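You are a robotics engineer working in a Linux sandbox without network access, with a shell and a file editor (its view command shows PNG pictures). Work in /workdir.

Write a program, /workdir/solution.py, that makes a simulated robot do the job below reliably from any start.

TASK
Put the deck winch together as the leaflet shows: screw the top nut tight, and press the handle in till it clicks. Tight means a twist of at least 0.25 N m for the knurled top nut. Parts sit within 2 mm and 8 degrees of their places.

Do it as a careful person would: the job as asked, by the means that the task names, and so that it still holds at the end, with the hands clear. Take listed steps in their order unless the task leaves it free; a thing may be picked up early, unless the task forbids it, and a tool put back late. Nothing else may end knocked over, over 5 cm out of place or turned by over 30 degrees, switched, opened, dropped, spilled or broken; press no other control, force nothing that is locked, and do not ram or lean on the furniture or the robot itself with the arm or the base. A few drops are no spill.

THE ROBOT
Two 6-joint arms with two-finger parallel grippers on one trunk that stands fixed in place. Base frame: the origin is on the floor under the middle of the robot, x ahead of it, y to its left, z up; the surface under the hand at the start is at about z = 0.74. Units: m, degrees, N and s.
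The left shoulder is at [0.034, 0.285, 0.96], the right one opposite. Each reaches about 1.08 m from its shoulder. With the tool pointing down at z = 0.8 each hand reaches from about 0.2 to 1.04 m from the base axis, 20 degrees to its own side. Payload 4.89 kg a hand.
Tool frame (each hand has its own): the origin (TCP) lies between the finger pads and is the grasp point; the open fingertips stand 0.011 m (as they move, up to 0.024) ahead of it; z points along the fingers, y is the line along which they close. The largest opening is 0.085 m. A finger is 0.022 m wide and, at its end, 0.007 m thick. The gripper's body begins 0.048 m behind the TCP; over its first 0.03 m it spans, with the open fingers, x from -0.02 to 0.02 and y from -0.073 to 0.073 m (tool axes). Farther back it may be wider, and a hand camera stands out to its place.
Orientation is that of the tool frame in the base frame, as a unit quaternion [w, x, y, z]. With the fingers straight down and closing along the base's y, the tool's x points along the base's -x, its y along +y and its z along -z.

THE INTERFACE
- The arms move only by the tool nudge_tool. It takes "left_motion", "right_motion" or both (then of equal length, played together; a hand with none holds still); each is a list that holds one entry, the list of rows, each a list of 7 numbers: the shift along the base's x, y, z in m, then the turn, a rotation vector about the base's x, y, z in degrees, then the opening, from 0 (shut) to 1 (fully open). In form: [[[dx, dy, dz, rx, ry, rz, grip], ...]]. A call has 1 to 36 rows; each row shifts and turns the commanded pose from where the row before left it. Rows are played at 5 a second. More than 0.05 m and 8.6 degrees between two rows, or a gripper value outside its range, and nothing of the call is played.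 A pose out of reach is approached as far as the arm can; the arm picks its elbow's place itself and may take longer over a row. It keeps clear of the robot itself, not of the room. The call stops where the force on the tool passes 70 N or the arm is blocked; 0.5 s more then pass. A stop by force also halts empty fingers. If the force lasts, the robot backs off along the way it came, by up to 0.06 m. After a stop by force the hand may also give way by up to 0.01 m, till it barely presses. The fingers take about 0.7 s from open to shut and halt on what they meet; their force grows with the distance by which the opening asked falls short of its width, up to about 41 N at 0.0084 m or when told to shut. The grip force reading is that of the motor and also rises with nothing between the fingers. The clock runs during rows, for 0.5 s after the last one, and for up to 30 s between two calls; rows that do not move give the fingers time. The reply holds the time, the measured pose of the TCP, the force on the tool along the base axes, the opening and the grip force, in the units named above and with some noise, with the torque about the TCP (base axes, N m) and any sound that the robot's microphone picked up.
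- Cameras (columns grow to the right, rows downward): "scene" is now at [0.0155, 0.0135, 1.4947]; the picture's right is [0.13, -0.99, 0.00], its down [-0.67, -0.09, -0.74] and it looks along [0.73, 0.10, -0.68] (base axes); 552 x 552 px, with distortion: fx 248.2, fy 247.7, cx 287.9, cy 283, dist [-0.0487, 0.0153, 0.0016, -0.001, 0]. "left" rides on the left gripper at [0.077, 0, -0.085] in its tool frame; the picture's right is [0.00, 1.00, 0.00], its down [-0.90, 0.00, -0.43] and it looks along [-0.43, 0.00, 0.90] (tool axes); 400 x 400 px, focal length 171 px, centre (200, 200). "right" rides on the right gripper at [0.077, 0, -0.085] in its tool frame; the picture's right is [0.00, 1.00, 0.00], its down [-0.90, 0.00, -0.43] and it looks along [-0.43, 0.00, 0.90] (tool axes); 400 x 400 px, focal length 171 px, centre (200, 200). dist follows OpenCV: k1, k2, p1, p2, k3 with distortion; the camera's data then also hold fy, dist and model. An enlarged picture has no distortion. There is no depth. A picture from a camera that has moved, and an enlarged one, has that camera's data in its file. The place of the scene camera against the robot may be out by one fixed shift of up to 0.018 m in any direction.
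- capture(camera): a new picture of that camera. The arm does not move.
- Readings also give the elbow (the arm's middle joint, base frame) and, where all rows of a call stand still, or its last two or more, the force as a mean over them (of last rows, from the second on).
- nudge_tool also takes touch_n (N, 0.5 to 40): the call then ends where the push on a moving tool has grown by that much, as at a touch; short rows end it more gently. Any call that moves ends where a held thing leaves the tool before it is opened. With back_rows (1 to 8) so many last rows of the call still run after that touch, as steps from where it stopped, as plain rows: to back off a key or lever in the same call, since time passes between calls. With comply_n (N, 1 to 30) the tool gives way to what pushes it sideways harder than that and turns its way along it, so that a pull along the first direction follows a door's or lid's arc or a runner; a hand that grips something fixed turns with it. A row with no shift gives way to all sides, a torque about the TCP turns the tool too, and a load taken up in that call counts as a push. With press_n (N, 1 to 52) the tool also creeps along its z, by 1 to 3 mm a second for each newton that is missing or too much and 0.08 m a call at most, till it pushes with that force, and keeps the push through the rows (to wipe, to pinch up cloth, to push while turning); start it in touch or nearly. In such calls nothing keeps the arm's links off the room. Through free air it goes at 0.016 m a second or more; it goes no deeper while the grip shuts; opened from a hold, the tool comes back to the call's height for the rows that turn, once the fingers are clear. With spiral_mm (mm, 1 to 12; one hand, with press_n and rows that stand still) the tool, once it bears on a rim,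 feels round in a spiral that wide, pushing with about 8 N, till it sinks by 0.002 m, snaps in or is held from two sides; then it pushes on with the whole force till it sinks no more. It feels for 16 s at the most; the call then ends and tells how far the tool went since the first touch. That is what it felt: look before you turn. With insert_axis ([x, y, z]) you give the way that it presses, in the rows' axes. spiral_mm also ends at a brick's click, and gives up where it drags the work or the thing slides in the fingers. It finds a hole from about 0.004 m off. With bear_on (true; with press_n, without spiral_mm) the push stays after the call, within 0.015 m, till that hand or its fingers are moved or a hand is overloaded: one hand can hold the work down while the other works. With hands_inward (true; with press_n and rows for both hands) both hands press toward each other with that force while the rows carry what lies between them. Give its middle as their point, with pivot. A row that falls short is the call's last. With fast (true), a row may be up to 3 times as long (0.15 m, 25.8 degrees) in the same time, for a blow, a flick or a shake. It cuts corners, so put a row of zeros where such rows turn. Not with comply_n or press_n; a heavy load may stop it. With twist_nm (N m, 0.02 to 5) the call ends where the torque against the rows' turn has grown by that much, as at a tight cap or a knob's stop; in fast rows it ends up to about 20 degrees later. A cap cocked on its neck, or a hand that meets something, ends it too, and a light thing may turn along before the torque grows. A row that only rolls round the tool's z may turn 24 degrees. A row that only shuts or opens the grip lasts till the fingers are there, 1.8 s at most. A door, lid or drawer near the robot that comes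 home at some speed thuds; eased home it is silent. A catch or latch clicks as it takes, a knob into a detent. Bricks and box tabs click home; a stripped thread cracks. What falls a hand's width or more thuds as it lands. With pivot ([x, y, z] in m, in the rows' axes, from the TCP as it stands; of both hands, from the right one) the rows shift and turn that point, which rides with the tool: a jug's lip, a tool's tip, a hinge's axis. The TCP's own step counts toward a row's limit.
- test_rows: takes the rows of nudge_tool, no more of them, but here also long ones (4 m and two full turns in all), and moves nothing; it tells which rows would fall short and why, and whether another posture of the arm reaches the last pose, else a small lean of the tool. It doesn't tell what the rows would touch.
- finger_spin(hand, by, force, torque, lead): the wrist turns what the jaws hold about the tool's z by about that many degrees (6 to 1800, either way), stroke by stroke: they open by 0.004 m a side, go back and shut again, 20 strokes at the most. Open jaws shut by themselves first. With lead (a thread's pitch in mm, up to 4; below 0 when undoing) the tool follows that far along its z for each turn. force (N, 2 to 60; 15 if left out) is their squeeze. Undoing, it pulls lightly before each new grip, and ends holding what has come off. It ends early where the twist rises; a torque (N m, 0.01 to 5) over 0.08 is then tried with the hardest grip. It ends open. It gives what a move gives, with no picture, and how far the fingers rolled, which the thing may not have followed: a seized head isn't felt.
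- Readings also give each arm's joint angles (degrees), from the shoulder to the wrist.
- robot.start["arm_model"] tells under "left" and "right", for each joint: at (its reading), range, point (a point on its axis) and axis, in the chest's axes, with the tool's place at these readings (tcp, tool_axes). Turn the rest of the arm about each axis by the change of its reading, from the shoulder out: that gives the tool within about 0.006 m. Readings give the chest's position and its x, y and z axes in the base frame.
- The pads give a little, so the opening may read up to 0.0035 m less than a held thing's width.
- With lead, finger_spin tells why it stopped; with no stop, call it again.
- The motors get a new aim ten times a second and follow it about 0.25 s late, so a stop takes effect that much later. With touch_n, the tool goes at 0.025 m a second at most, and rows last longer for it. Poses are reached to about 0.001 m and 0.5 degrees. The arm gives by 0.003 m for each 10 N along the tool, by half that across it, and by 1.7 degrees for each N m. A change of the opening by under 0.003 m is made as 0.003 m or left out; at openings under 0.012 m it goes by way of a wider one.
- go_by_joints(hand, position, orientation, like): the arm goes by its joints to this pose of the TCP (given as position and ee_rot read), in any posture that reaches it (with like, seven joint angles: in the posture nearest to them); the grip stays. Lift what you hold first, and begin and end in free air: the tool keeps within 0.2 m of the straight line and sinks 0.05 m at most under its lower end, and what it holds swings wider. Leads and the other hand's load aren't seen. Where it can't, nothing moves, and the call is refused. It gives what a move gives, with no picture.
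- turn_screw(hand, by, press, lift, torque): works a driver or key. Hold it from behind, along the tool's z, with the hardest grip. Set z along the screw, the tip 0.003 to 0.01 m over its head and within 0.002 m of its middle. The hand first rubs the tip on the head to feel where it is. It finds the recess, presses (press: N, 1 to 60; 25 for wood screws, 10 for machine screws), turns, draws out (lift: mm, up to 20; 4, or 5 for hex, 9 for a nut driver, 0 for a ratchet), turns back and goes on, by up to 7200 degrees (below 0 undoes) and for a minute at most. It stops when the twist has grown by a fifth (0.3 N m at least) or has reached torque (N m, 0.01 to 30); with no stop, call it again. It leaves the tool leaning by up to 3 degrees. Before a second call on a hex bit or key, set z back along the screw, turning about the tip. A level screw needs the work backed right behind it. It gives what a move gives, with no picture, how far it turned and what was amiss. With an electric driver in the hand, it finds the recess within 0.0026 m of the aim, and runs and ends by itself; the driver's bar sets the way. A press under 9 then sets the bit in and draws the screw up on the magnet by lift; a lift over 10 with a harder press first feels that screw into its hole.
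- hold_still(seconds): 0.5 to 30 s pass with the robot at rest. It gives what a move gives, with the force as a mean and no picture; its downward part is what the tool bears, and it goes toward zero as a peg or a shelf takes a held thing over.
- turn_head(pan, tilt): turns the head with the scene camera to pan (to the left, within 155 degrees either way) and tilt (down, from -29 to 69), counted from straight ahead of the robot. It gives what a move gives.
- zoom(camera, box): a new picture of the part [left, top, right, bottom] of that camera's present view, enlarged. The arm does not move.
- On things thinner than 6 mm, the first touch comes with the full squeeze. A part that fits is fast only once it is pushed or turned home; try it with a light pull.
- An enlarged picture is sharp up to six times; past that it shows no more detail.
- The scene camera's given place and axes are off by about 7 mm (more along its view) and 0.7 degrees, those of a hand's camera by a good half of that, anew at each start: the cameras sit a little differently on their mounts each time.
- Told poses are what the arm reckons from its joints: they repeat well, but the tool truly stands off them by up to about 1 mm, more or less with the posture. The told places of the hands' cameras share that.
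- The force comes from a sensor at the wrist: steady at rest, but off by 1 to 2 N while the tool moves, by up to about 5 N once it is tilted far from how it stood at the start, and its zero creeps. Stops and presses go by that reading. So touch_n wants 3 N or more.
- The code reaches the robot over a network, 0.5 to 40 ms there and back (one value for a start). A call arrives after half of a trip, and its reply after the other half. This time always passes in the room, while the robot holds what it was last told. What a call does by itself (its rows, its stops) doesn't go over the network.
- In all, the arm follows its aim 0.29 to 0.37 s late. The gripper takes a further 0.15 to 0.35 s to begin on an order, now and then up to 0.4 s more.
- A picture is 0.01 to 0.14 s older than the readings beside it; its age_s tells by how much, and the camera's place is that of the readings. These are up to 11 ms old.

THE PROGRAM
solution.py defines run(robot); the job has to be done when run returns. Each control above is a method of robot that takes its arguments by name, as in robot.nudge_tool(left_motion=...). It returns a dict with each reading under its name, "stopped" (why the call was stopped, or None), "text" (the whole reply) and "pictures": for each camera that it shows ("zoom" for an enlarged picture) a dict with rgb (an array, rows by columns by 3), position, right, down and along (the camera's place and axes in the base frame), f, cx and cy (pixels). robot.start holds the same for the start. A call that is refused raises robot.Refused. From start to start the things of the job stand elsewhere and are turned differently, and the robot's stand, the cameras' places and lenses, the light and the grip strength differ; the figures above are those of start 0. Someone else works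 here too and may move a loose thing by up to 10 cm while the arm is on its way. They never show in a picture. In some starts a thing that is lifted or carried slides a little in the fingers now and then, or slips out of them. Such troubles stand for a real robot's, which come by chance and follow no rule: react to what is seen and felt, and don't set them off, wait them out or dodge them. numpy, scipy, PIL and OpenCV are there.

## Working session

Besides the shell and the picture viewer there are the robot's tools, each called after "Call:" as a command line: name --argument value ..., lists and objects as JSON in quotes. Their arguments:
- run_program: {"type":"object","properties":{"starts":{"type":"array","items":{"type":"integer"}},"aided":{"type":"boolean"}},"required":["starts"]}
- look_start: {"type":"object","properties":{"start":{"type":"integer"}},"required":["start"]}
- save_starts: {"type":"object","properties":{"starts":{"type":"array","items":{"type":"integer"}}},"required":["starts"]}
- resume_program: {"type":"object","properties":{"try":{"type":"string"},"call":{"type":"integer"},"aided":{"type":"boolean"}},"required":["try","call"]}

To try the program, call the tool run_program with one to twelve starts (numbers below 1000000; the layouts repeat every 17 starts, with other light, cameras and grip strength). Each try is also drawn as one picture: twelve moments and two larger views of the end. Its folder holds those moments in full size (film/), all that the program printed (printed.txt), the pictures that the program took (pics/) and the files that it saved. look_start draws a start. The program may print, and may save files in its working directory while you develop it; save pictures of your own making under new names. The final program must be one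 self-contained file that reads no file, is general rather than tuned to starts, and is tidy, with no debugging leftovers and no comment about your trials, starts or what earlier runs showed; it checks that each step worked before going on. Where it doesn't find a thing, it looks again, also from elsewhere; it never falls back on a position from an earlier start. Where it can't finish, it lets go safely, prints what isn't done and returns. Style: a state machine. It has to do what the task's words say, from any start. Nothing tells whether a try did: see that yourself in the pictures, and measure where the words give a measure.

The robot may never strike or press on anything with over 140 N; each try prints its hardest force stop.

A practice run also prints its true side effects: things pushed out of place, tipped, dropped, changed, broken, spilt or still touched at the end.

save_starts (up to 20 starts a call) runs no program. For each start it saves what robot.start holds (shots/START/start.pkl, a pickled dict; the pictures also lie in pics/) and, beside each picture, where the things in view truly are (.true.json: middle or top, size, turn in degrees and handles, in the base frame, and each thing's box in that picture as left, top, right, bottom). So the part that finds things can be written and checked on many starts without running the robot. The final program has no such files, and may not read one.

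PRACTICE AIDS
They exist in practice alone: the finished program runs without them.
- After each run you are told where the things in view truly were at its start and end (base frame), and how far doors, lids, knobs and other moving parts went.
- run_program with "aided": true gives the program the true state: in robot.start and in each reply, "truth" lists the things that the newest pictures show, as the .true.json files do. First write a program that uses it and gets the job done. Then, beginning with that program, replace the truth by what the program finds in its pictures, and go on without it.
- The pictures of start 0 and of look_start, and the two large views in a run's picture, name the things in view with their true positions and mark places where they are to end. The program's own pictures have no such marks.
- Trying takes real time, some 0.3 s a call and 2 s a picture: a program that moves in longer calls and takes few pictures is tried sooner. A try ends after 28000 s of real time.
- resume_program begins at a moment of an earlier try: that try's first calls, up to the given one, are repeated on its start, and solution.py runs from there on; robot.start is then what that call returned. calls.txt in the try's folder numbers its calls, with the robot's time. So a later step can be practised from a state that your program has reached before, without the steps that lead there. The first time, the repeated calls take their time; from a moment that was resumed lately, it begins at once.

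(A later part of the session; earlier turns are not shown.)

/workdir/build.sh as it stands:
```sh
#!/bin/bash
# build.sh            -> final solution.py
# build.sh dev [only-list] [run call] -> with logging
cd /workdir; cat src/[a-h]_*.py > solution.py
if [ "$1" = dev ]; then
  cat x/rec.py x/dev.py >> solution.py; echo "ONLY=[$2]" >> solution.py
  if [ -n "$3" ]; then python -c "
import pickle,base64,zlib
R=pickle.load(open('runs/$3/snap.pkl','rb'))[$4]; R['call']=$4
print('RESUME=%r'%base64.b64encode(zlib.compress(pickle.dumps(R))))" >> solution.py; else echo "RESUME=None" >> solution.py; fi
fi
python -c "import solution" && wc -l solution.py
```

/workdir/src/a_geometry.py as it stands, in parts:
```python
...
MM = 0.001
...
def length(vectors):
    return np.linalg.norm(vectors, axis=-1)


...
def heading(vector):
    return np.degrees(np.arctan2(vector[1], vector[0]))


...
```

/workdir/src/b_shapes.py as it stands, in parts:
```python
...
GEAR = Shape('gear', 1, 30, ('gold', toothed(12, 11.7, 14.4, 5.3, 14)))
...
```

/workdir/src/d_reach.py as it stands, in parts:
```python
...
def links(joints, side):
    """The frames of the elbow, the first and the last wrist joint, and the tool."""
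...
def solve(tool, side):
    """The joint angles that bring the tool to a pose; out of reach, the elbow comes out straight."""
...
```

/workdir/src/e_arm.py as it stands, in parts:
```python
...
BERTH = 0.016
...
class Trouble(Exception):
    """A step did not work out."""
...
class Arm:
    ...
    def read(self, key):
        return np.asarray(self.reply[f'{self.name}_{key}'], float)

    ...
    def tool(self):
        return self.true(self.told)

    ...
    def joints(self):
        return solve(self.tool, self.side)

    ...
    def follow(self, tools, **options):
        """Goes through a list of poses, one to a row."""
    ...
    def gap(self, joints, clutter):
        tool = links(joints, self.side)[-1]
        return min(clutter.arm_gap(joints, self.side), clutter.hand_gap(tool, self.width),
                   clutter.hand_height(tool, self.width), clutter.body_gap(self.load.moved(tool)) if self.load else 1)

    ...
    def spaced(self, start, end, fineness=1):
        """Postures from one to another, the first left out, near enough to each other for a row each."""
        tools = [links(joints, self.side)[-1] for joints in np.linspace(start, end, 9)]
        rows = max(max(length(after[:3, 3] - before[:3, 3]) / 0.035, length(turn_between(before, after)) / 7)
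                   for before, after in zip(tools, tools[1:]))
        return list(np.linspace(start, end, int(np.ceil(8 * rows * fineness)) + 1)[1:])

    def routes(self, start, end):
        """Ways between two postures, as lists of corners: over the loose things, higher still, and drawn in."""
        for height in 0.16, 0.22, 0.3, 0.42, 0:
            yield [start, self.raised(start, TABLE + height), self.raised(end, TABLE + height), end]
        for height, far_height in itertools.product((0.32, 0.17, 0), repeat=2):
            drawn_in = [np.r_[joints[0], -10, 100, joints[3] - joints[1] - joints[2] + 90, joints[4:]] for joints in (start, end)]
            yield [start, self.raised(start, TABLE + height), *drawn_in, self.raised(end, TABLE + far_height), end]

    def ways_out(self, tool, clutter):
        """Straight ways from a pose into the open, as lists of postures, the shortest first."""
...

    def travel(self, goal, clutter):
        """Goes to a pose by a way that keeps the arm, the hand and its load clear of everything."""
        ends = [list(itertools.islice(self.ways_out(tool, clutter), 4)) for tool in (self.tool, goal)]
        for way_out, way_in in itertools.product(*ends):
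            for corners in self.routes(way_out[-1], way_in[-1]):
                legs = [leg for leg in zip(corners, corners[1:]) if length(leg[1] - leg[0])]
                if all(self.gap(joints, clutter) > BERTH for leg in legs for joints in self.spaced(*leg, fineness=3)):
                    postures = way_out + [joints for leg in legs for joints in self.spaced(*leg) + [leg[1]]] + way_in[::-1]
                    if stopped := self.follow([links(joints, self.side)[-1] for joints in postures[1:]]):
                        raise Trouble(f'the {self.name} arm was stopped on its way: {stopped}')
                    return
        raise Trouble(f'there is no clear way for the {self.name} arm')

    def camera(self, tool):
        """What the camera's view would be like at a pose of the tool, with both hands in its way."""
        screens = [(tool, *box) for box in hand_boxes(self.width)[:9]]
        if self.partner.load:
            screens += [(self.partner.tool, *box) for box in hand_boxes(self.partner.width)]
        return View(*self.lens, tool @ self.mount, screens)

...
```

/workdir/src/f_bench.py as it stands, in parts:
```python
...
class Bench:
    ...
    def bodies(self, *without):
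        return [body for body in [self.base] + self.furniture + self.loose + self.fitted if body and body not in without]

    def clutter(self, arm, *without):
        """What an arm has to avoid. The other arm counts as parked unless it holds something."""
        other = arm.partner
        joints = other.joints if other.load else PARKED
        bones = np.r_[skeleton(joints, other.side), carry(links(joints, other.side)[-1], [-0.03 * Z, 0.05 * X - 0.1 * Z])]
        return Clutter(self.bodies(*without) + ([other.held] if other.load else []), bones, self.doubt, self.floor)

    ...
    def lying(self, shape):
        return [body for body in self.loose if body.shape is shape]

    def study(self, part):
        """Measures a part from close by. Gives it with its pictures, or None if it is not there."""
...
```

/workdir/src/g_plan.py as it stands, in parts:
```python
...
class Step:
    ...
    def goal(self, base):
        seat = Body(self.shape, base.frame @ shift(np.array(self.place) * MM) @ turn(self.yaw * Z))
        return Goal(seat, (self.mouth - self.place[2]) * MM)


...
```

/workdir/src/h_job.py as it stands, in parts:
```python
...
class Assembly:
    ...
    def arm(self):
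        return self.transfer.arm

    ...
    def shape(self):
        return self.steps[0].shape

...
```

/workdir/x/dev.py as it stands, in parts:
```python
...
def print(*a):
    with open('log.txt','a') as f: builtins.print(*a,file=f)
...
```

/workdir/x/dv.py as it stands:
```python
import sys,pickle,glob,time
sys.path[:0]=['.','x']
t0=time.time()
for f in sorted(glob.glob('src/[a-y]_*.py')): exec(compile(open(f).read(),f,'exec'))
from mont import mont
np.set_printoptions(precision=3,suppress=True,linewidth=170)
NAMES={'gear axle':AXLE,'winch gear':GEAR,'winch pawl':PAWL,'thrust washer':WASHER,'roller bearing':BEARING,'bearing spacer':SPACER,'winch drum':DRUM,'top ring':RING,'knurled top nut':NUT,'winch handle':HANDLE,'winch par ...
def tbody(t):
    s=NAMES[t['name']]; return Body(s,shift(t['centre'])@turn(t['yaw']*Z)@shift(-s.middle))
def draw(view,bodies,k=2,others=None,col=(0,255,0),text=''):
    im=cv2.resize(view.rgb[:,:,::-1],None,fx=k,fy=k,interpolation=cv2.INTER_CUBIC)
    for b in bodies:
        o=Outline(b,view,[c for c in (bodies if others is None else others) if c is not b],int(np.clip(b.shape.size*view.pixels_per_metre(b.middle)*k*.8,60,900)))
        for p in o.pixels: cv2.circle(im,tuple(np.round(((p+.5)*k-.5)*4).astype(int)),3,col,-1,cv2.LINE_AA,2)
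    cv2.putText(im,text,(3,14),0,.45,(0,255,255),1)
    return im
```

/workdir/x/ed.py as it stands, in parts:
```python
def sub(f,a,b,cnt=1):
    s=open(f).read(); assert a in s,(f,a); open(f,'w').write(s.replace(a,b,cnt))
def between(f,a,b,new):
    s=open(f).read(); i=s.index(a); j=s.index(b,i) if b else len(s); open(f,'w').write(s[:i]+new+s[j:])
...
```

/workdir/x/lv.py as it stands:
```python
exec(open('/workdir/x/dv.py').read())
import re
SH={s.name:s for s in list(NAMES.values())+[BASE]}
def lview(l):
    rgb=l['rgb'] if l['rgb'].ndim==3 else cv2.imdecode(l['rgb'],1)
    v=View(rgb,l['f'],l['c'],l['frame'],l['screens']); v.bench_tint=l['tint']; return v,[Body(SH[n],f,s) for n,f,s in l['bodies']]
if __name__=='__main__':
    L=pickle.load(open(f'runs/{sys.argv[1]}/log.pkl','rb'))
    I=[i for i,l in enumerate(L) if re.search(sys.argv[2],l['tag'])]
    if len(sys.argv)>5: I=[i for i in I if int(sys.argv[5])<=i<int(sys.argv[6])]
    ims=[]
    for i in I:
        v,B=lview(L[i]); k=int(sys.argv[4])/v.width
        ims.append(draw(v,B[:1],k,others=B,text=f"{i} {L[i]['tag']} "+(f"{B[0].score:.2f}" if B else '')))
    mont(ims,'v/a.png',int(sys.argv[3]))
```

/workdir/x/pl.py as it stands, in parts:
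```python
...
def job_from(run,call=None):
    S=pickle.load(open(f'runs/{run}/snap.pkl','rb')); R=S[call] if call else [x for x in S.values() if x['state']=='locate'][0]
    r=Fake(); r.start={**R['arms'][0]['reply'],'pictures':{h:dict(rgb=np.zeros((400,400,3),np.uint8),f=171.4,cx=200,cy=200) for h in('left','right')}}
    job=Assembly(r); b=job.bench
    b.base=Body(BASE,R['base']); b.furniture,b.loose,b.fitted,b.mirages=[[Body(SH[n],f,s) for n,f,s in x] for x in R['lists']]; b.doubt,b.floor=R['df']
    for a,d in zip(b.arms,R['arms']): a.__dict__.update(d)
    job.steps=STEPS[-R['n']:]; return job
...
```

```bash
cd /workdir && cat src/h_job.py; cat x/dev.py x/pl.py x/s.sh x/ed.py
```

```text
# ---------------------------------------------------------------- the state machine

CALIBRATION_SIGHTS = [(0, 0), (60, 30), (0, 62), (-50, 15), (-95, 45), (-160, 15)]
DOWN = [0, 0, -1]
NUT_TORQUE = 0.42
PATIENCE = 12
MOST_TURNS = 400


class Assembly:
    """The job as a state machine: each state is a method that returns the next state, or None at the end."""

    def __init__(self, robot):
        self.robot, self.bench = robot, Bench(robot)
        self.steps = list(STEPS)
        self.setbacks = 0
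        self.last_place = self.part = self.views = self.transfer = None
        self.gauged = self.fastened = False

    @property
    def arm(self):
        return self.transfer.arm

    @property
    def shape(self):
        return self.steps[0].shape

    @property
    def seat(self):
        return self.steps[0].goal(self.bench.base)

    def run(self):
        state = self.find_base
        for turns in itertools.count():
            if not state:
                break
            try:
                state = state() if turns < MOST_TURNS else self.finish()
            except (Trouble, self.robot.Refused) as trouble:
                state = self.setback(trouble, self.recover)
        if self.steps:
            print('Not done:', ', '.join(step.shape.name for step in self.steps))
        else:
            print('The winch is together, its nut is tight and its handle has clicked in.')

    def setback(self, reason, remedy):
        print(f'Setback: {reason}.')
        self.setbacks += 1
        return remedy if self.setbacks < PATIENCE else self.finish

    # ---- getting to know the bench

    def find_base(self):
        for arm in self.bench.arms:
            self.bench.park(arm)
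        any(self.bench.overview(pan, tilt) for pan, tilt in ((0, 43), (12, 48), (-12, 38)))
        return self.calibrate if self.bench.base else self.setback('the winch base is not in sight', self.find_base)

    def calibrate(self):
        sightings = [sighting for arm in self.bench.arms for yaw, tilt in CALIBRATION_SIGHTS
                     for sighting in self.bench.sight_screws(arm, yaw + 20 * self.setbacks, tilt)]
        if not self.bench.calibrate(sightings):
            return self.setback('the base was not seen well enough', self.find_base)
        return self.search

    def search(self):
        self.bench.search([step.shape for step in self.steps], self.last_place)
        if self.bench.lying(self.shape):
            return self.locate
        self.bench.mirages.clear()
        self.setbacks += 3
        return self.setback(f'no {self.shape.name} is in sight', self.search)

    # ---- fetching a part

    def locate(self):
        if not self.bench.lying(self.shape):
            return self.search
        guess = self.bench.lying(self.shape)[0]
        self.last_place = guess.middle
        self.part, self.views = self.bench.study(guess)
        if not self.part:
            return self.setback(f'the {self.shape.name} is not where it was seen', self.search)
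        if self.shape is HANDLE and length(self.part.frame[:3, 3] - self.seat.body.frame[:3, 3]) < 0.011:
            if apart(self.part, self.seat.body)[1] > 7:
                return self.swing_handle
            return self.next_step if self.fastened else self.press_handle
        if (self.fastened or self.shape is not NUT) and close_to(self.part, self.seat.body, 1.8 * MM, 6):
            return self.next_step
        self.transfer = plan(self.bench, self.part, self.seat)
        return self.approach if self.transfer else self.setback(f'no hand gets at the {self.shape.name}', self.locate)

    def approach(self):
        arm, part, pick = self.arm, self.part, self.transfer.pick
        arm.set_opening(pick.opening)
        self.bench.go(arm, shift(2 * HOVER * Z) @ pick.tool)
        view, others = arm.photograph(part.middle, part.shape.size + 0.02, colour_weight=0.3), self.bench.bodies(part)
        if Outline(part, view, others).share > 0.4:
            seen = refine(part, [view], freedom((5, 5, 0), (0, 0, 0), view.frame), others)
            if seen.score < LIKELY or not close_to(seen, part, 2.5 * MM, 5):
                return self.setback(f'the {part.shape.name} has moved', self.locate)
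        return self.grasp

    def grasp(self):
        arm, part, grasp = self.arm, self.part, self.transfer.grasp
        tool = self.transfer.pick.tool
        if arm.glide(tool, 0.004, touch_n=6) and arm.tool[2, 3] > tool[2, 3] + 2 * MM:
            raise Trouble(f'the fingers met something on the way to the {part.shape.name}')
        if part.shape is PAWL and angle(part.axis, Z) > 80 and abs(part.axis @ tool[:3, 1]) < 0.5:
            arm.glide(shift(-3 * MM * Z) @ tool, MM / 2, touch_n=3)  # its thin tip lies flat on the bench
        arm.set_opening(grasp.width - 0.012)
        if abs(arm.width - grasp.width + MM) > 3 * MM:
            raise Trouble(f'the fingers did not close on the {part.shape.name}')
        load = Body(part.shape, inverse(arm.tool) @ tool @ inverse(grasp.frame))
        arm.load = load.moved(shift((within(grasp.frame, part.shape.middle) - load.middle) * Y))
        self.bench.loose.remove(part)
        self.transfer.put.tool = self.transfer.put.tool @ inverse(arm.load.frame @ grasp.frame)
        self.gauged = False
        arm.rise(2 * HOVER)
        return self.carry

    def carry(self):
        """Brings the part over its goal, and there checks how it sits in the fingers."""
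        arm, goal = self.arm, self.transfer.goal
        self.bench.go(arm, shift((goal.entry + HOVER) * Z) @ self.transfer.put.tool)
        if not self.gauged and (arm.load.shape is HANDLE and goal.entry or not self.bench.load_unmoved(arm)):
            return self.gauge
        return self.insert if goal.entry else self.set_down

    def gauge(self):
        """Measures a part that may have slid in the fingers, and suits the hand's pose to it."""
        arm, self.gauged = self.arm, True
        if arm.load.shape is not HANDLE:
            self.bench.go(arm, shift(free_spot(self.bench, arm.held) + 0.08 * Z - arm.held.middle) @ arm.tool)
        load = self.bench.gauge_load(arm)
        if load.score < 0.8 * LIKELY:
            raise Trouble(f'the {load.shape.name} does not show well in the hand')
        arm.load = load
        put = put_stance(arm, self.bench.clutter(arm), self.transfer.goal, Grasp(inverse(load.frame), self.transfer.grasp.width))
        if not put:
            raise Trouble(f'the {load.shape.name} has slid too far in the fingers')
        self.transfer.put = put
        return self.carry

    # ---- putting it in place

    def height(self):
        """How far the held part is above its goal."""
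        return self.arm.tool[2, 3] - self.transfer.put.tool[2, 3]

    def lower(self, height, step):
        """Goes straight down till the part is at a height over its goal; tells whether it touched before."""
        drop = height - self.height()
        return drop < -MM / 2 and self.arm.glide(shift(drop * Z) @ self.arm.true(self.arm.aim), step, touch_n=4)

    def let_go(self):
        arm, goal = self.arm, self.transfer.goal
        self.part, arm.load = goal.body.moved(shift(max(self.height(), 0) * Z)), None
        self.bench.loose.insert(0, self.part)
        arm.set_opening(self.transfer.put.opening)
        arm.rise(goal.entry + HOVER - self.height())

    def set_down(self):
        self.arm.glide(shift(6 * MM * Z) @ self.transfer.put.tool, 0.004, touch_n=4) or self.lower(-6 * MM, MM)
        self.let_go()
        return self.setback(f'the {self.part.shape.name} needs another hold', self.locate)

    def insert(self):
        arm, entry = self.arm, self.transfer.goal.entry
        deep_enough = 8.5 * MM if self.shape in (NUT, HANDLE) else 4 * MM
        touched = arm.glide(shift((entry + 3 * MM) * Z) @ self.transfer.put.tool, 0.004, touch_n=4)
        for width in 2, 3, 4, None:
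            touched = touched or self.lower(entry - 3 * MM, MM) or self.lower(6 * MM, 3 * MM) or self.lower(-3 * MM, MM)
            if self.height() < deep_enough or not width:
                break
            arm.play([STILL] * 4, press_n=9, spiral_mm=width, insert_axis=DOWN)
            touched = False
        if self.height() > deep_enough:
            arm.rise(entry + HOVER - self.height())
            return self.setback(f'the {self.shape.name} does not go in', self.put_aside if self.gauged else self.gauge)
        if self.shape is NUT:
            return self.screw_nut
        self.let_go()
        return self.locate if self.shape is HANDLE else self.inspect

    def sits(self):
        """Whether the hand's camera shows the part in its seat."""
        seat, others = self.seat.body, self.bench.bodies(self.part)
        view = self.arm.photograph(seat.middle, seat.shape.size + 0.03, colour_weight=0.4)
        turns = [Body(seat.shape, seat.frame @ turn(yaw * Z)) for yaw in ((0, 10, 20) if seat.shape is GEAR else [0])]
        seen = best_of(refine(guess, [view], freedom((0, 0, 20), (5, 5, 20)), others) for guess in turns)
        return seen.score > LIKELY and close_to(seen, seat, 1.8 * MM, 6)

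    def inspect(self):
        if not self.sits():
            return self.setback(f'the {self.shape.name} does not show in its seat', self.locate)
        return self.next_step

    def screw_nut(self):
        arm = self.arm
        arm.play([STILL] * 4, press_n=5)
        arm.load = None
        for _ in range(3):
            if arm.order(self.robot.finger_spin, hand=arm.name, by=720, force=20, torque=NUT_TORQUE, lead=2)['stopped']:
                break
        self.fastened = 'torque asked' in (arm.reply['stopped'] or '')
        self.transfer.put.opening = arm.width
        self.let_go()
        return self.inspect if self.fastened else self.setback('the nut did not come tight', self.locate)

    def swing_handle(self):
        """Turns the handle, which stands loose in its socket, to point as the leaflet shows."""
        seat, part = self.seat.body, self.part
        swing = wrap(heading(seat.frame[:3, 0]) - heading(part.frame[:3, 0]))
        hub = pinches(30, 21, leans=[(0, 0)], azimuths=(0, 180))
        options = [(max(strain(solve(tool, arm.side)) for tool in arc), arm, arc)
                   for arm in self.bench.arms for grasp in hub for whole in (swing, swing - 360 * np.sign(swing))
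                   for start in [shift(part.frame[:3, 3]) @ turn(heading(part.frame[:3, 0]) * Z) @ grasp.frame]
                   for arc in [[turn_about(seat.frame[:3, 3], degrees * Z) @ start
                                for degrees in np.linspace(0, whole, int(abs(whole) / 5) + 2)]] if abs(whole) < 200]
        cost, arm, arc = min(options, key=lambda option: option[0])
        if cost == np.inf:
            raise Trouble('no hand can turn the handle')
        arm.set_opening(0.046)
        self.bench.go(arm, shift(2 * HOVER * Z) @ arc[0])
        arm.glide(arc[0], 0.004, touch_n=6)
        arm.set_opening(0.02)
        arm.follow(arc[1:], twist_nm=1)
        arm.set_opening(0.046)
        self.bench.loose[self.bench.loose.index(part)] = part.moved(arm.tool @ inverse(arc[0]))
        arm.rise(2 * HOVER)
        return self.setback('the handle had to be turned', self.locate)

    def press_handle(self):
        """Presses on the hub with shut fingers till the handle clicks in."""
        crown = carry(self.part.frame, [-2 * MM, 0, 39 * MM])
        options = [(strain(solve(shift(HOVER * Z) @ tool, arm.side)) + abs(np.sin(np.radians(yaw - 90))) / 5, arm, tool)
                   for arm in self.bench.arms for yaw in range(0, 360, 30)
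                   for tool in [shift(crown + fingertip(0) * Z) @ sight_line(yaw, 0)]]
        _, arm, tool = min(options, key=lambda option: option[0])
        self.transfer = Transfer(arm)
        arm.set_opening(0)
        self.bench.go(arm, shift(HOVER * Z) @ tool)
        arm.glide(shift(-0.01 * Z) @ tool, 0.002, touch_n=4)
        for force in 20, 35, 45, 52, 52:
            arm.play([STILL] * 8, press_n=force)
            self.fastened = any(sound in arm.reply['text'] for sound in ('snap', 'click'))
            if self.fastened:
                break
        arm.rise(HOVER + 0.01)
        return self.locate if self.fastened else self.setback('the handle did not click in', self.locate)

    def next_step(self):
        print(f'The {self.shape.name} is in place.')
        self.bench.loose.remove(self.part)
        self.bench.fitted.append(self.seat.body)
        self.steps.pop(0)
        self.setbacks, self.fastened = 0, False
        return self.locate if self.steps else self.finish

    # ---- when something goes wrong, and at the end

    def recover(self):
        """Frees the hands: a part still held is put down, one that is gone is looked for."""
        for arm in self.bench.arms:
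            if arm.load and arm.width > arm.opening + 4 * MM:
                return self.put_aside
            if arm.load:
                self.last_place, arm.load = arm.held.middle, None
            arm.set_opening(arm.width + 0.008)
            if arm.tool[2, 3] < TABLE + 0.06:
                arm.rise(2 * HOVER)
        if self.bench.floor > TABLE:
            return self.find_base
        return self.search if len(self.bench.loose) < len(self.steps) else self.locate

    def put_aside(self):
        """Carries the held part to a free spot, to be taken anew from there."""
        arm, clutter = self.arm, self.bench.clutter(self.arm)
        held, spot = Grasp(inverse(arm.load.frame), arm.width), free_spot(self.bench, arm.held)
        goals = [] if arm.load.shape is HANDLE else upright_halts(arm.held, spot, self.seat)
        for choice in goals, as_it_lies(self.part, spot), as_it_lies(arm.held, spot):
            options = [(put, goal) for goal in choice if (put := put_stance(arm, clutter, goal, held))]
            if options:
                put, goal = min(options, key=lambda option: option[0].cost)
                self.transfer = Transfer(arm, held, goal, put=put)
                self.bench.go(arm, shift(HOVER * Z) @ put.tool)
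                return self.set_down
        raise Trouble(f'there is no way to put the {arm.load.shape.name} down')

    def finish(self):
        """Lets go of whatever is still held, on a support, and takes the hands clear."""
        for arm in self.bench.arms:
            try:
                if arm.load:
                    arm.glide(shift((TABLE - arm.held.points[:, 2].min()) * Z) @ arm.tool, 0.003, touch_n=4)
                    arm.load = None
                    arm.set_opening(arm.width + 0.008)
                    arm.rise(2 * HOVER)
                self.bench.park(arm)
            except (Trouble, self.robot.Refused) as trouble:
                print(f'The {arm.name} arm stays where it is: {trouble}.')


def run(robot):
    Assembly(robot).run()

def _wrap(cls,name,after=None,before=None):
    f=getattr(cls,name,None)
    if not f: return
    def g(self,*a,**k):
        if before: before(self,*a,**k)
        r=f(self,*a,**k)
        if after: after(self,r,*a,**k)
        return r
    g.__name__=name; setattr(cls,name,g)
import builtins,traceback
def print(*a):
    with open('log.txt','a') as f: builtins.print(*a,file=f)
LIMIT=1900; T0=time.time(); JOB=[None]; STATE=['']; SNAP={}; FITS=[]; SEEN={}
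def _tr(b):
    T=[t for t in (JOB[0].robot.truth or []) if NAMES.get(t['name']) is b.shape]
    if not T: return ''
    t=min(T,key=lambda t:length(t['centre']-b.middle)); return 'err %s tt %d'%(((b.middle-t['centre'])/MM).round(1),t['tilt'])
def _b(b): return 'None' if not b else '%s %.2f %s yaw %.0f tilt %.0f'%(b.shape.name,b.score,(b.middle/MM).round(1),heading(b.frame[:3,0]),angle(b.axis,Z))
def _pack(B): return [(b.shape.name,b.frame,b.score) for b in B if b]
def _state(name):
    def f(s):
        STATE[0]=name; print('[%d t%.0f r%.0f c%.0f] %s %s'%(s.robot.n,max(a.reply['t'] for a in s.bench.arms),time.time()-T0,time.process_time(),name,s.steps[0].shape.name if s.steps else ''))
        if name in('locate','search'):
            b=s.bench; SNAP[s.robot.n]=dict(state=name,n=len(s.steps),base=b.base.frame,lists=[_pack(x) for x in(b.furniture,b.loose,b.fitted,b.mirages)],last=s.last_place,df=(b.doubt,b.floor),
                arms=[dict(mount=a.mount,joint_errors=a.joint_errors,stand=a.stand,bench_tint=a.bench_tint,opening=a.opening,aim=a.aim,reply={k:v for k,v in a.reply.items() if k not in('pictures','truth','arm_model')}) for a in b.arms])
        if name=='approach': t=s.transfer; print('   plan',t.arm.name,'pick lean %.0f put lean %.0f'%(angle(t.pick.tool[:3,2],-Z),angle(t.put.tool[:3,2],-Z)),'w %.1f cost %.2f %.2f %.2f goal %.1f'%(t.grasp.width/MM,t.grasp.cost,t.pick.cost,t.put.cost,t.goal.cost),_b(t.goal.body) if t.goal.cost else '')
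    return f
for _n in 'find_base calibrate search locate approach grasp carry gauge set_down insert inspect screw_nut unscrew_nut swing_handle press_handle make_room recover put_aside finish'.split():
    _wrap(Assembly,_n,before=_state(_n))
def _photo(s,v,*a,**k):
    LOG.append(dict(tag='%s#%d'%(STATE[0],s.robot.n),rgb=cv2.imencode('.png',v.rgb)[1].ravel(),f=v.focal,c=v.centre,frame=v.frame,told=v.told,arm=s.name,w=s.width,screens=v.screens,tint=v.bench_tint,cw=v.colour_weight,bodies=[],known=_pack(JOB[0].bench.bodies()),truth=s.robot.truth,held=_pack([s.held] if s.load else []))); v.log=LOG[-1]
_wrap(Arm,'photograph',_photo)
def _study(s,r,p):
    print('   study',_b(r[0]),_tr(r[0] or p))
    for v in r[1]: v.log['bodies']=_pack([r[0] or p])
_wrap(Bench,'study',_study)
def _lu(s,r,arm):
    b=best_of(FITS[-2:]); print('   load',r,'%.2f %s'%(b.score,diff(b.moved(inverse(arm.tool)),arm.load)),'nominal',_tr(arm.held)); LOG[-1]['bodies']=_pack([b])
_wrap(Bench,'load_unmoved',_lu)
def _gl(s,r,arm):
    print('   gauged %.2f %s'%(r.score,diff(r,arm.load)),_tr(r.moved(arm.tool)))
    for l in LOG[-4:]:
        if l['tag'].startswith('gauge'): l['bodies']=_pack([r.moved(arm.tool)])
_wrap(Bench,'gauge_load',_gl)
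def _se(s,r,*a):
    for b in s.furniture+s.loose:
        if not hasattr(b,'said'): b.said=1; print('   known',_b(b),getattr(b,'tr',''))
_wrap(Bench,'search',_se)
_wrap(Bench,'overview',lambda s,r,*a:print('   overview',[_b(b) for b in s.bodies()]))
_wrap(Bench,'calibrate',lambda s,r,S:print('   cal',r,len(S),(s.base.frame[:3,3]/MM).round(1),'%.2f'%heading(s.base.frame[:3,0]),*[np.r_[(a.mount-MOUNT)[:3,3]/MM,a.stand[2,3]/MM] for a in s.arms]))
def _order(s,r,c,**k):
    if STATE[0] in('grasp','insert','screw_nut','unscrew_nut','press_handle','set_down','swing_handle','make_room') and len(k)>1 or r['stopped'] or 'heard' in r['text']:
        t=JOB[0].transfer; st=t and (t.pick if STATE[0]=='grasp' else t.put)
        rep(s,' '.join('%s=%s'%(a[:6],b) for a,b in k.items() if 'motion' not in a and a not in('insert_axis','hand')),st.tool if st else None)
_wrap(Arm,'order',_order)
_wrap(Arm,'follow',lambda s,r,T,**k:r and 'short' in r and rep(s,'SHORT %s'%s.joints.round(),T[-1]))
_refine=refine
def refine(*a):
    r=_refine(*a); FITS.append(r); del FITS[:-3]; return r
_take=take_stock
def take_stock(w,V,k):
    r=_take(w,V,k)
    for b in r: b.tr=_tr(b)
    if len(V)==1 and hasattr(V[0],'log') and STATE[0]=='search':
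        V[0].log['bodies']=_pack(r); V[0].log['tag']+=' '+w[0].name; V[0].log['wanted']=[x.name for x in w]
    return r
def _sits(s,r):
    b=best_of(FITS if s.shape is GEAR else FITS[-1:]); LOG[-1]['bodies']=_pack([b]); print('   sits',r,'%.2f'%b.score,diff(b,s.seat.body),_tr(s.seat.body))
_wrap(Assembly,'sits',_sits)
def run(robot):
    robot=Spy(robot)
    if RESUME:
        import base64,zlib
        R=pickle.loads(zlib.decompress(base64.b64decode(RESUME))); robot.n=R['call']
        robot.start={**R['arms'][0]['reply'],'pictures':{h:dict(rgb=np.zeros((400,400,3),np.uint8),f=171.4,cx=200,cy=200) for h in('left','right')}}
    job=JOB[0]=Assembly(robot)
    if RESUME:
        b=job.bench; SH={s.name:s for s in NAMES.values()}
        b.base=Body(BASE,R['base']); b.furniture,b.loose,b.fitted,b.mirages=[[Body(SH[n],f,s) for n,f,s in x] for x in R['lists']]; b.doubt,b.floor=R['df']
        for a,d in zip(b.arms,R['arms']): a.__dict__.update(d)
        job.steps=STEPS[-R['n']:]; job.last_place=R['last']; job.find_base=getattr(job,R['state'])
    if ONLY:
        f=job.locate
        def first():
            job.steps=[STEPS[i] for i in ONLY if i>=0]; job.locate=f; return f if job.steps else None
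        job.locate=first
    try: job.run()
    except Exception: print(traceback.format_exc()); builtins.print(traceback.format_exc()[-600:])
    finally: save(); pickle.dump(SNAP,open('snap.pkl','wb')); builtins.print('left',len(job.steps))
# offline bench from a snapshot
__name__='x'
exec(open('/workdir/x/lv.py').read())
class Fake:
    class Refused(Exception): pass
def job_from(run,call=None):
    S=pickle.load(open(f'runs/{run}/snap.pkl','rb')); R=S[call] if call else [x for x in S.values() if x['state']=='locate'][0]
    r=Fake(); r.start={**R['arms'][0]['reply'],'pictures':{h:dict(rgb=np.zeros((400,400,3),np.uint8),f=171.4,cx=200,cy=200) for h in('left','right')}}
    job=Assembly(r); b=job.bench
    b.base=Body(BASE,R['base']); b.furniture,b.loose,b.fitted,b.mirages=[[Body(SH[n],f,s) for n,f,s in x] for x in R['lists']]; b.doubt,b.floor=R['df']
    for a,d in zip(b.arms,R['arms']): a.__dict__.update(d)
    job.steps=STEPS[-R['n']:]; return job
def show(t): return 'NONE' if not t else '%s pick %.0f put %.0f w %.1f cost %.2f %.2f %.2f goal %.1f'%(t.arm.name,angle(t.pick.tool[:3,2],-Z),angle(t.put.tool[:3,2],-Z),t.grasp.width/MM,t.grasp.cost,t.pick.cost,t.put.cost,t.goal.cost)
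def chain(job,part,seat):
    out=[]
    for _ in range(5):
        t0=time.time(); t=plan(job.bench,part,seat); out.append(show(t)+' %.0fs'%(time.time()-t0))
        if not t or not t.goal.cost or t.goal.entry: break
        if part in job.bench.loose: job.bench.loose.remove(part)
        part=t.goal.body
    return ' | '.join(out)
#!/bin/bash
# short view of a log
grep -v "touch_\|\] \(grasp\|carry\|inspect\|approach\|insert\|recover\)\|is in place\|overview" runs/$1/log.txt | cut -c1-${2:-170}
def sub(f,a,b,cnt=1):
    s=open(f).read(); assert a in s,(f,a); open(f,'w').write(s.replace(a,b,cnt))
def between(f,a,b,new):
    s=open(f).read(); i=s.index(a); j=s.index(b,i) if b else len(s); open(f,'w').write(s[:i]+new+s[j:])
A,B,C,W,D,E,F,G,H=['src/'+n+'.py' for n in 'a_geometry b_shapes c_vision c_wfind d_reach e_arm f_bench g_plan h_job'.split()]
```

```bash
cd /workdir && ls runs | tail -20 && nproc && free -g
```

```text
010_start2
010_start6
010_start9
011_start1
011_start2
011_start6
012_start1
012_start14
012_start2
012_start6
012_start9
013_start0
013_start1
013_start10
013_start2
013_start3
013_start4
013_start5
013_start6
013_start9
2
               total        used        free      shared  buff/cache   available
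Mem:               3           0           3           0           0           3
Swap:              0           0           0
```

```bash
cd /workdir && cat x/rec.py x/lv.py x/mv.py x/tv.py; x/s.sh 013_start0 | tail -40
```

```text
import pickle,time
np.set_printoptions(precision=2,suppress=True,linewidth=200)
NAMES={'gear axle':AXLE,'winch gear':GEAR,'winch pawl':PAWL,'thrust washer':WASHER,'roller bearing':BEARING,'bearing spacer':SPACER,'winch drum':DRUM,'top ring':RING,'knurled top nut':NUT,'winch handle':HANDLE,'winch parts board':BOARD,'handle rest':REST,'leaflet':LEAFLET}
def tbody(t):
    s=NAMES[t['name']]; return Body(s,shift(t['centre'])@turn(t['yaw']*Z)@shift(-s.middle))
class Spy:
    def __init__(s,r): s._r=r; s.start=r.start; s.Refused=r.Refused; s.truth=r.start.get('truth'); s.n=0
    def __getattr__(s,k):
        def f(**a):
            o=getattr(s._r,k)(**a); s.n+=1
            if o.get('truth'): s.truth=o['truth']
            if 'left the tool' in (o.get('stopped') or ''): print('   DROP',s.n,o['stopped'][:40],o['left_position'],o['right_position'],o['left_gripper_width'],o['right_gripper_width'])
            if time.time()-T0>LIMIT: raise RuntimeError('watchdog')
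            return o
        return f
LOG=[]
def rec(tag,v,*bodies):
    LOG.append(dict(tag=tag,rgb=v.rgb,f=v.focal,c=v.centre,frame=v.frame,screens=v.screens,tint=v.bench_tint,bodies=[(b.shape.name,b.frame,b.score) for b in bodies]))
def save(): pickle.dump(LOG,open('log.pkl','wb'))
def rep(arm,tag,ref=None):
    l=arm.reply; extra=[x for x in l['text'].split('\n') if x and not x.startswith(('left','right','chest','head','t:'))]
    d=arm.tool[:3,3]/MM if ref is None else np.r_[(arm.tool[:3,3]-ref[:3,3])/MM,turn_between(ref,arm.tool)]
    print('  ',arm.robot.n,tag,d,'F',arm.read('wrist_force'),'M',arm.read('moment'),'w %.1f'%(arm.width/MM),arm.read('grip_force'),[x.replace('the force on the tool changed by as much as was asked','TOUCH').split('; the commanded')[0] for x in extra] or '')
def diff(a,b): return np.r_[(a.middle-b.middle)/MM,turn_between(b.frame,a.frame)]
exec(open('/workdir/x/dv.py').read())
import re
SH={s.name:s for s in list(NAMES.values())+[BASE]}
def lview(l):
    rgb=l['rgb'] if l['rgb'].ndim==3 else cv2.imdecode(l['rgb'],1)
    v=View(rgb,l['f'],l['c'],l['frame'],l['screens']); v.bench_tint=l['tint']; return v,[Body(SH[n],f,s) for n,f,s in l['bodies']]
if __name__=='__main__':
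    L=pickle.load(open(f'runs/{sys.argv[1]}/log.pkl','rb'))
    I=[i for i,l in enumerate(L) if re.search(sys.argv[2],l['tag'])]
    if len(sys.argv)>5: I=[i for i in I if int(sys.argv[5])<=i<int(sys.argv[6])]
    ims=[]
    for i in I:
        v,B=lview(L[i]); k=int(sys.argv[4])/v.width
        ims.append(draw(v,B[:1],k,others=B,text=f"{i} {L[i]['tag']} "+(f"{B[0].score:.2f}" if B else '')))
    mont(ims,'v/a.png',int(sys.argv[3]))
# several runs: regex cols size runs...
__name__='x'
exec(open('/workdir/x/lv.py').read())
ims=[]
for run in sys.argv[4:]:
    L=pickle.load(open(f'runs/{run}/log.pkl','rb'))
    for i,l in enumerate(L):
        if re.search(sys.argv[1],l['tag']+' '+' '.join(b[0] for b in l['bodies'])):
            v,B=lview(l); ims.append(draw(v,B[:1],int(sys.argv[3])/v.width,others=B,text=f"{run[9:]}:{i} {l['tag'][:11]} "+(f"{B[0].score:.2f}" if B else '')))
mont(ims[:40],'v/a.png',int(sys.argv[2]))
# top-view mosaic of sweep tiles: run(s), half-size
__name__='x'
exec(open('/workdir/x/lv.py').read())
ims=[]
for run in sys.argv[1:]:
    L=pickle.load(open(f'runs/{run}/log.pkl','rb'))
    base=[f for n,f,_ in L[20]['known'] if n=='base'][0]
    xs=np.arange(.34,-.3,-.0014); ys=np.arange(.3,-.55,-.0014)
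    P=np.stack(np.meshgrid(xs,ys,indexing='ij'),-1); P=np.dstack([P,0*P[...,0]+.01])+base[:3,3]
    M=np.zeros(P.shape,np.uint8); best=np.full(P.shape[:2],9.)
    for l in L[12:24]:
        v,_=lview(l); px,d=v.project(P); q=length(P[...,:2]-v.eye[:2]); ok=v.holds(px)&(q<best)&v.visible(P.reshape(-1,3)).reshape(q.shape)
        M[ok]=sample(v.rgb,px)[ok]; best[ok]=q[ok]
    ims.append(M[:,:,::-1].copy())
mont(ims,'v/a.png',2)
   known gear axle 1.06 [672.4  81.7 754. ] yaw 3 tilt 0 err [0.4 0.7 0. ] tt 0
   known pawl 0.90 [666.3  44.1 750. ] yaw 100 tilt 0 err [1.3 0.1 0. ] tt 0
   known gear axle 1.04 [685.4 -31.4 754. ] yaw 1 tilt 0 err [0.4 0.6 0. ] tt 0
   known gear 0.95 [803.8 405.6 747. ] yaw 6 tilt 0 err [0.8 0.6 0. ] tt 0
[117 t310 r326 c62] locate gear axle
   study gear axle 0.93 [672.1  81.3 754. ] yaw 19 tilt 0 err [0.1 0.3 0. ] tt 0
   plan left pick lean 0 put lean 0 w 10.0 cost 0.17 0.05 0.41 goal 0.0 
   load True 0.78 [ 0.61 -0.58  0.48 -0.43  0.54  0.  ] nominal err [ 0.8 -0.2  0.2] tt 0
   sits True 0.91 [-0.    0.   -0.56 -1.8  -0.95  6.54] err [0.5 0.3 0. ] tt 0
[136 t354 r362 c64] locate gear axle
   study gear axle 0.99 [685.  -31.2 754. ] yaw 180 tilt 0 err [-0.   0.8  0. ] tt 0
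   plan right pick lean 0 put lean 0 w 10.0 cost 0.17 0.01 0.41 goal 0.0 
   load True 0.94 [ 0.02  0.15  0.01 -0.04  0.39 -0.06] nominal err [ 0.2  0.4 -0.1] tt 0
   sits True 0.94 [-0.   -0.    0.56  1.51 -0.32 -1.77] err [0.6 0.3 0. ] tt 0
[156 t405 r402 c66] locate gear
Setback: there is no clear way for the right arm.
[158 t410 r408 c68] locate gear
Setback: there is no clear way for the right arm.
[160 t416 r414 c70] locate gear
Setback: there is no clear way for the right arm.
[162 t422 r419 c72] locate gear
Setback: there is no clear way for the right arm.
[164 t427 r425 c75] locate gear
Setback: there is no clear way for the right arm.
[166 t433 r430 c77] locate gear
Setback: there is no clear way for the right arm.
[168 t438 r436 c79] locate gear
Setback: there is no clear way for the right arm.
[170 t444 r441 c80] locate gear
Setback: there is no clear way for the right arm.
[172 t450 r446 c82] locate gear
Setback: there is no clear way for the right arm.
[174 t455 r451 c84] locate gear
Setback: there is no clear way for the right arm.
[176 t460 r455 c86] locate gear
Setback: there is no clear way for the right arm.
[178 t464 r460 c88] locate gear
Setback: there is no clear way for the right arm.
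[178 t464 r467 c90] finish gear
Not done: gear, gear, pawl, pawl, thrust washer, roller bearing, bearing spacer, roller bearing, drum, top ring, top nut, handle
```

```bash
cd /workdir && cat > /tmp/e.py <<'EOF'
exec(open('x/ed.py').read())
between(E,"    def travel(self, goal, clutter):","    def camera(self, tool):",'''    def route(self, start, goal, clutter):
        """Postures from one pose to another that keep the arm, the hand and its load clear of everything, or None."""
        ends = [list(itertools.islice(self.ways_out(tool, clutter), 4)) for tool in (start, goal)]
        for way_out, way_in in itertools.product(*ends):
            for corners in self.detours(way_out[-1], way_in[-1]):
                legs = [leg for leg in zip(corners, corners[1:]) if length(leg[1] - leg[0])]
                if all(self.gap(joints, clutter) > BERTH for leg in legs for joints in self.spaced(*leg, fineness=3)):
                    return way_out + [joints for leg in legs for joints in self.spaced(*leg) + [leg[1]]] + way_in[::-1]
        return None

    def travel(self, goal, clutter):
        postures = self.route(self.tool, goal, clutter)
        if not postures:
            raise Trouble(f'there is no clear way for the {self.name} arm')
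        if stopped := self.follow([links(joints, self.side)[-1] for joints in postures[1:]]):
            raise Trouble(f'the {self.name} arm was stopped on its way: {stopped}')

''')
sub(E,"def routes(self, start, end):","def detours(self, start, end):")
EOF
python /tmp/e.py && ./build.sh dev && cat > /tmp/t.py <<'EOF'
exec(open('/workdir/x/pl.py').read())
job=job_from('013_start0',158); b=job.bench
for x in b.bodies(): print(x.shape.name,(x.middle/MM).round(),round(heading(x.frame[:3,0])))
for a in b.arms: print(a.name,a.joints.round(),a.tool[:3,3])
def go(arm,goal):
    c=b.clutter(arm)
    print('go',arm.name,goal[:3,3],solve(goal,arm.side).round(),arm.gap(solve(goal,arm.side),c),'route',bool(arm.route(arm.tool,goal,c)))
    for corners in arm.detours(arm.joints,solve(goal,arm.side)):
        print([round(min(arm.gap(j,c) for j in arm.spaced(p,q,3)+[q])*1000) for p,q in zip(corners,corners[1:]) if length(p-q)])
    raise Trouble()
b.go=go
try: b.study(b.lying(GEAR)[0])
except Trouble: pass
EOF
python /tmp/t.py; cat x/dv.py
```

```text
1819 solution.py
base [791.   0. 807.] 0
parts board [810. 216. 753.] -90
leaflet [992. 361. 872.] 90
leaflet [1030. -300.  872.] -90
handle rest [ 875. -310.  754.] -90
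drum [ 582. -243.  784.] 2
handle [892. -88. 758.] 83
bearing spacer [ 760. -261.  746.] 12
top nut [797.  87. 757.] 180
gear [614. 267. 747.] 3
top ring [856. 176. 765.] -1
roller bearing [ 727. -144.  751.] 1
roller bearing [1000.   56.  751.] 2
thrust washer [858. 268. 768.] -18
pawl [ 790. -220.  750.] -2
pawl [666.  44. 750.] 100
gear [804. 406. 747.] 6
gear axle [791.  32. 778.] 0
gear axle [791. -32. 778.] 0
left [-27. -15. 105.  90.  90.  -0.] [0.461 0.474 1.129]
right [ 18.  54.  56. 110.  90. -57.] [ 0.789 -0.037  0.835]
go right [0.577 0.288 0.822] [  50.   64.   41.  108.  110. -100.] 0.02934893538925773 route False
[8, 10, 13]
[8, 15, 13]
[8, 30, 13]
[8, 30, 13]
[-11]
[8, 30, -20, -21, 13]
[8, 30, -20, -20, 13]
[8, 30, -20, -20]
[8, 30, -20, -21, 13]
[8, 30, -20, -20, 13]
[8, 30, -20, -20]
[10, -20, -21, 13]
[10, -20, -20, 13]
[10, -20, -20]
import sys,pickle,glob,time
sys.path[:0]=['.','x']
t0=time.time()
for f in sorted(glob.glob('src/[a-y]_*.py')): exec(compile(open(f).read(),f,'exec'))
from mont import mont
np.set_printoptions(precision=3,suppress=True,linewidth=170)
NAMES={'gear axle':AXLE,'winch gear':GEAR,'winch pawl':PAWL,'thrust washer':WASHER,'roller bearing':BEARING,'bearing spacer':SPACER,'winch drum':DRUM,'top ring':RING,'knurled top nut':NUT,'winch handle':HANDLE,'winch parts board':BOARD,'handle rest':REST,'leaflet':LEAFLET}
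def tbody(t):
    s=NAMES[t['name']]; return Body(s,shift(t['centre'])@turn(t['yaw']*Z)@shift(-s.middle))
def draw(view,bodies,k=2,others=None,col=(0,255,0),text=''):
    im=cv2.resize(view.rgb[:,:,::-1],None,fx=k,fy=k,interpolation=cv2.INTER_CUBIC)
    for b in bodies:
        o=Outline(b,view,[c for c in (bodies if others is None else others) if c is not b],int(np.clip(b.shape.size*view.pixels_per_metre(b.middle)*k*.8,60,900)))
        for p in o.pixels: cv2.circle(im,tuple(np.round(((p+.5)*k-.5)*4).astype(int)),3,col,-1,cv2.LINE_AA,2)
    cv2.putText(im,text,(3,14),0,.45,(0,255,255),1)
    return im
```

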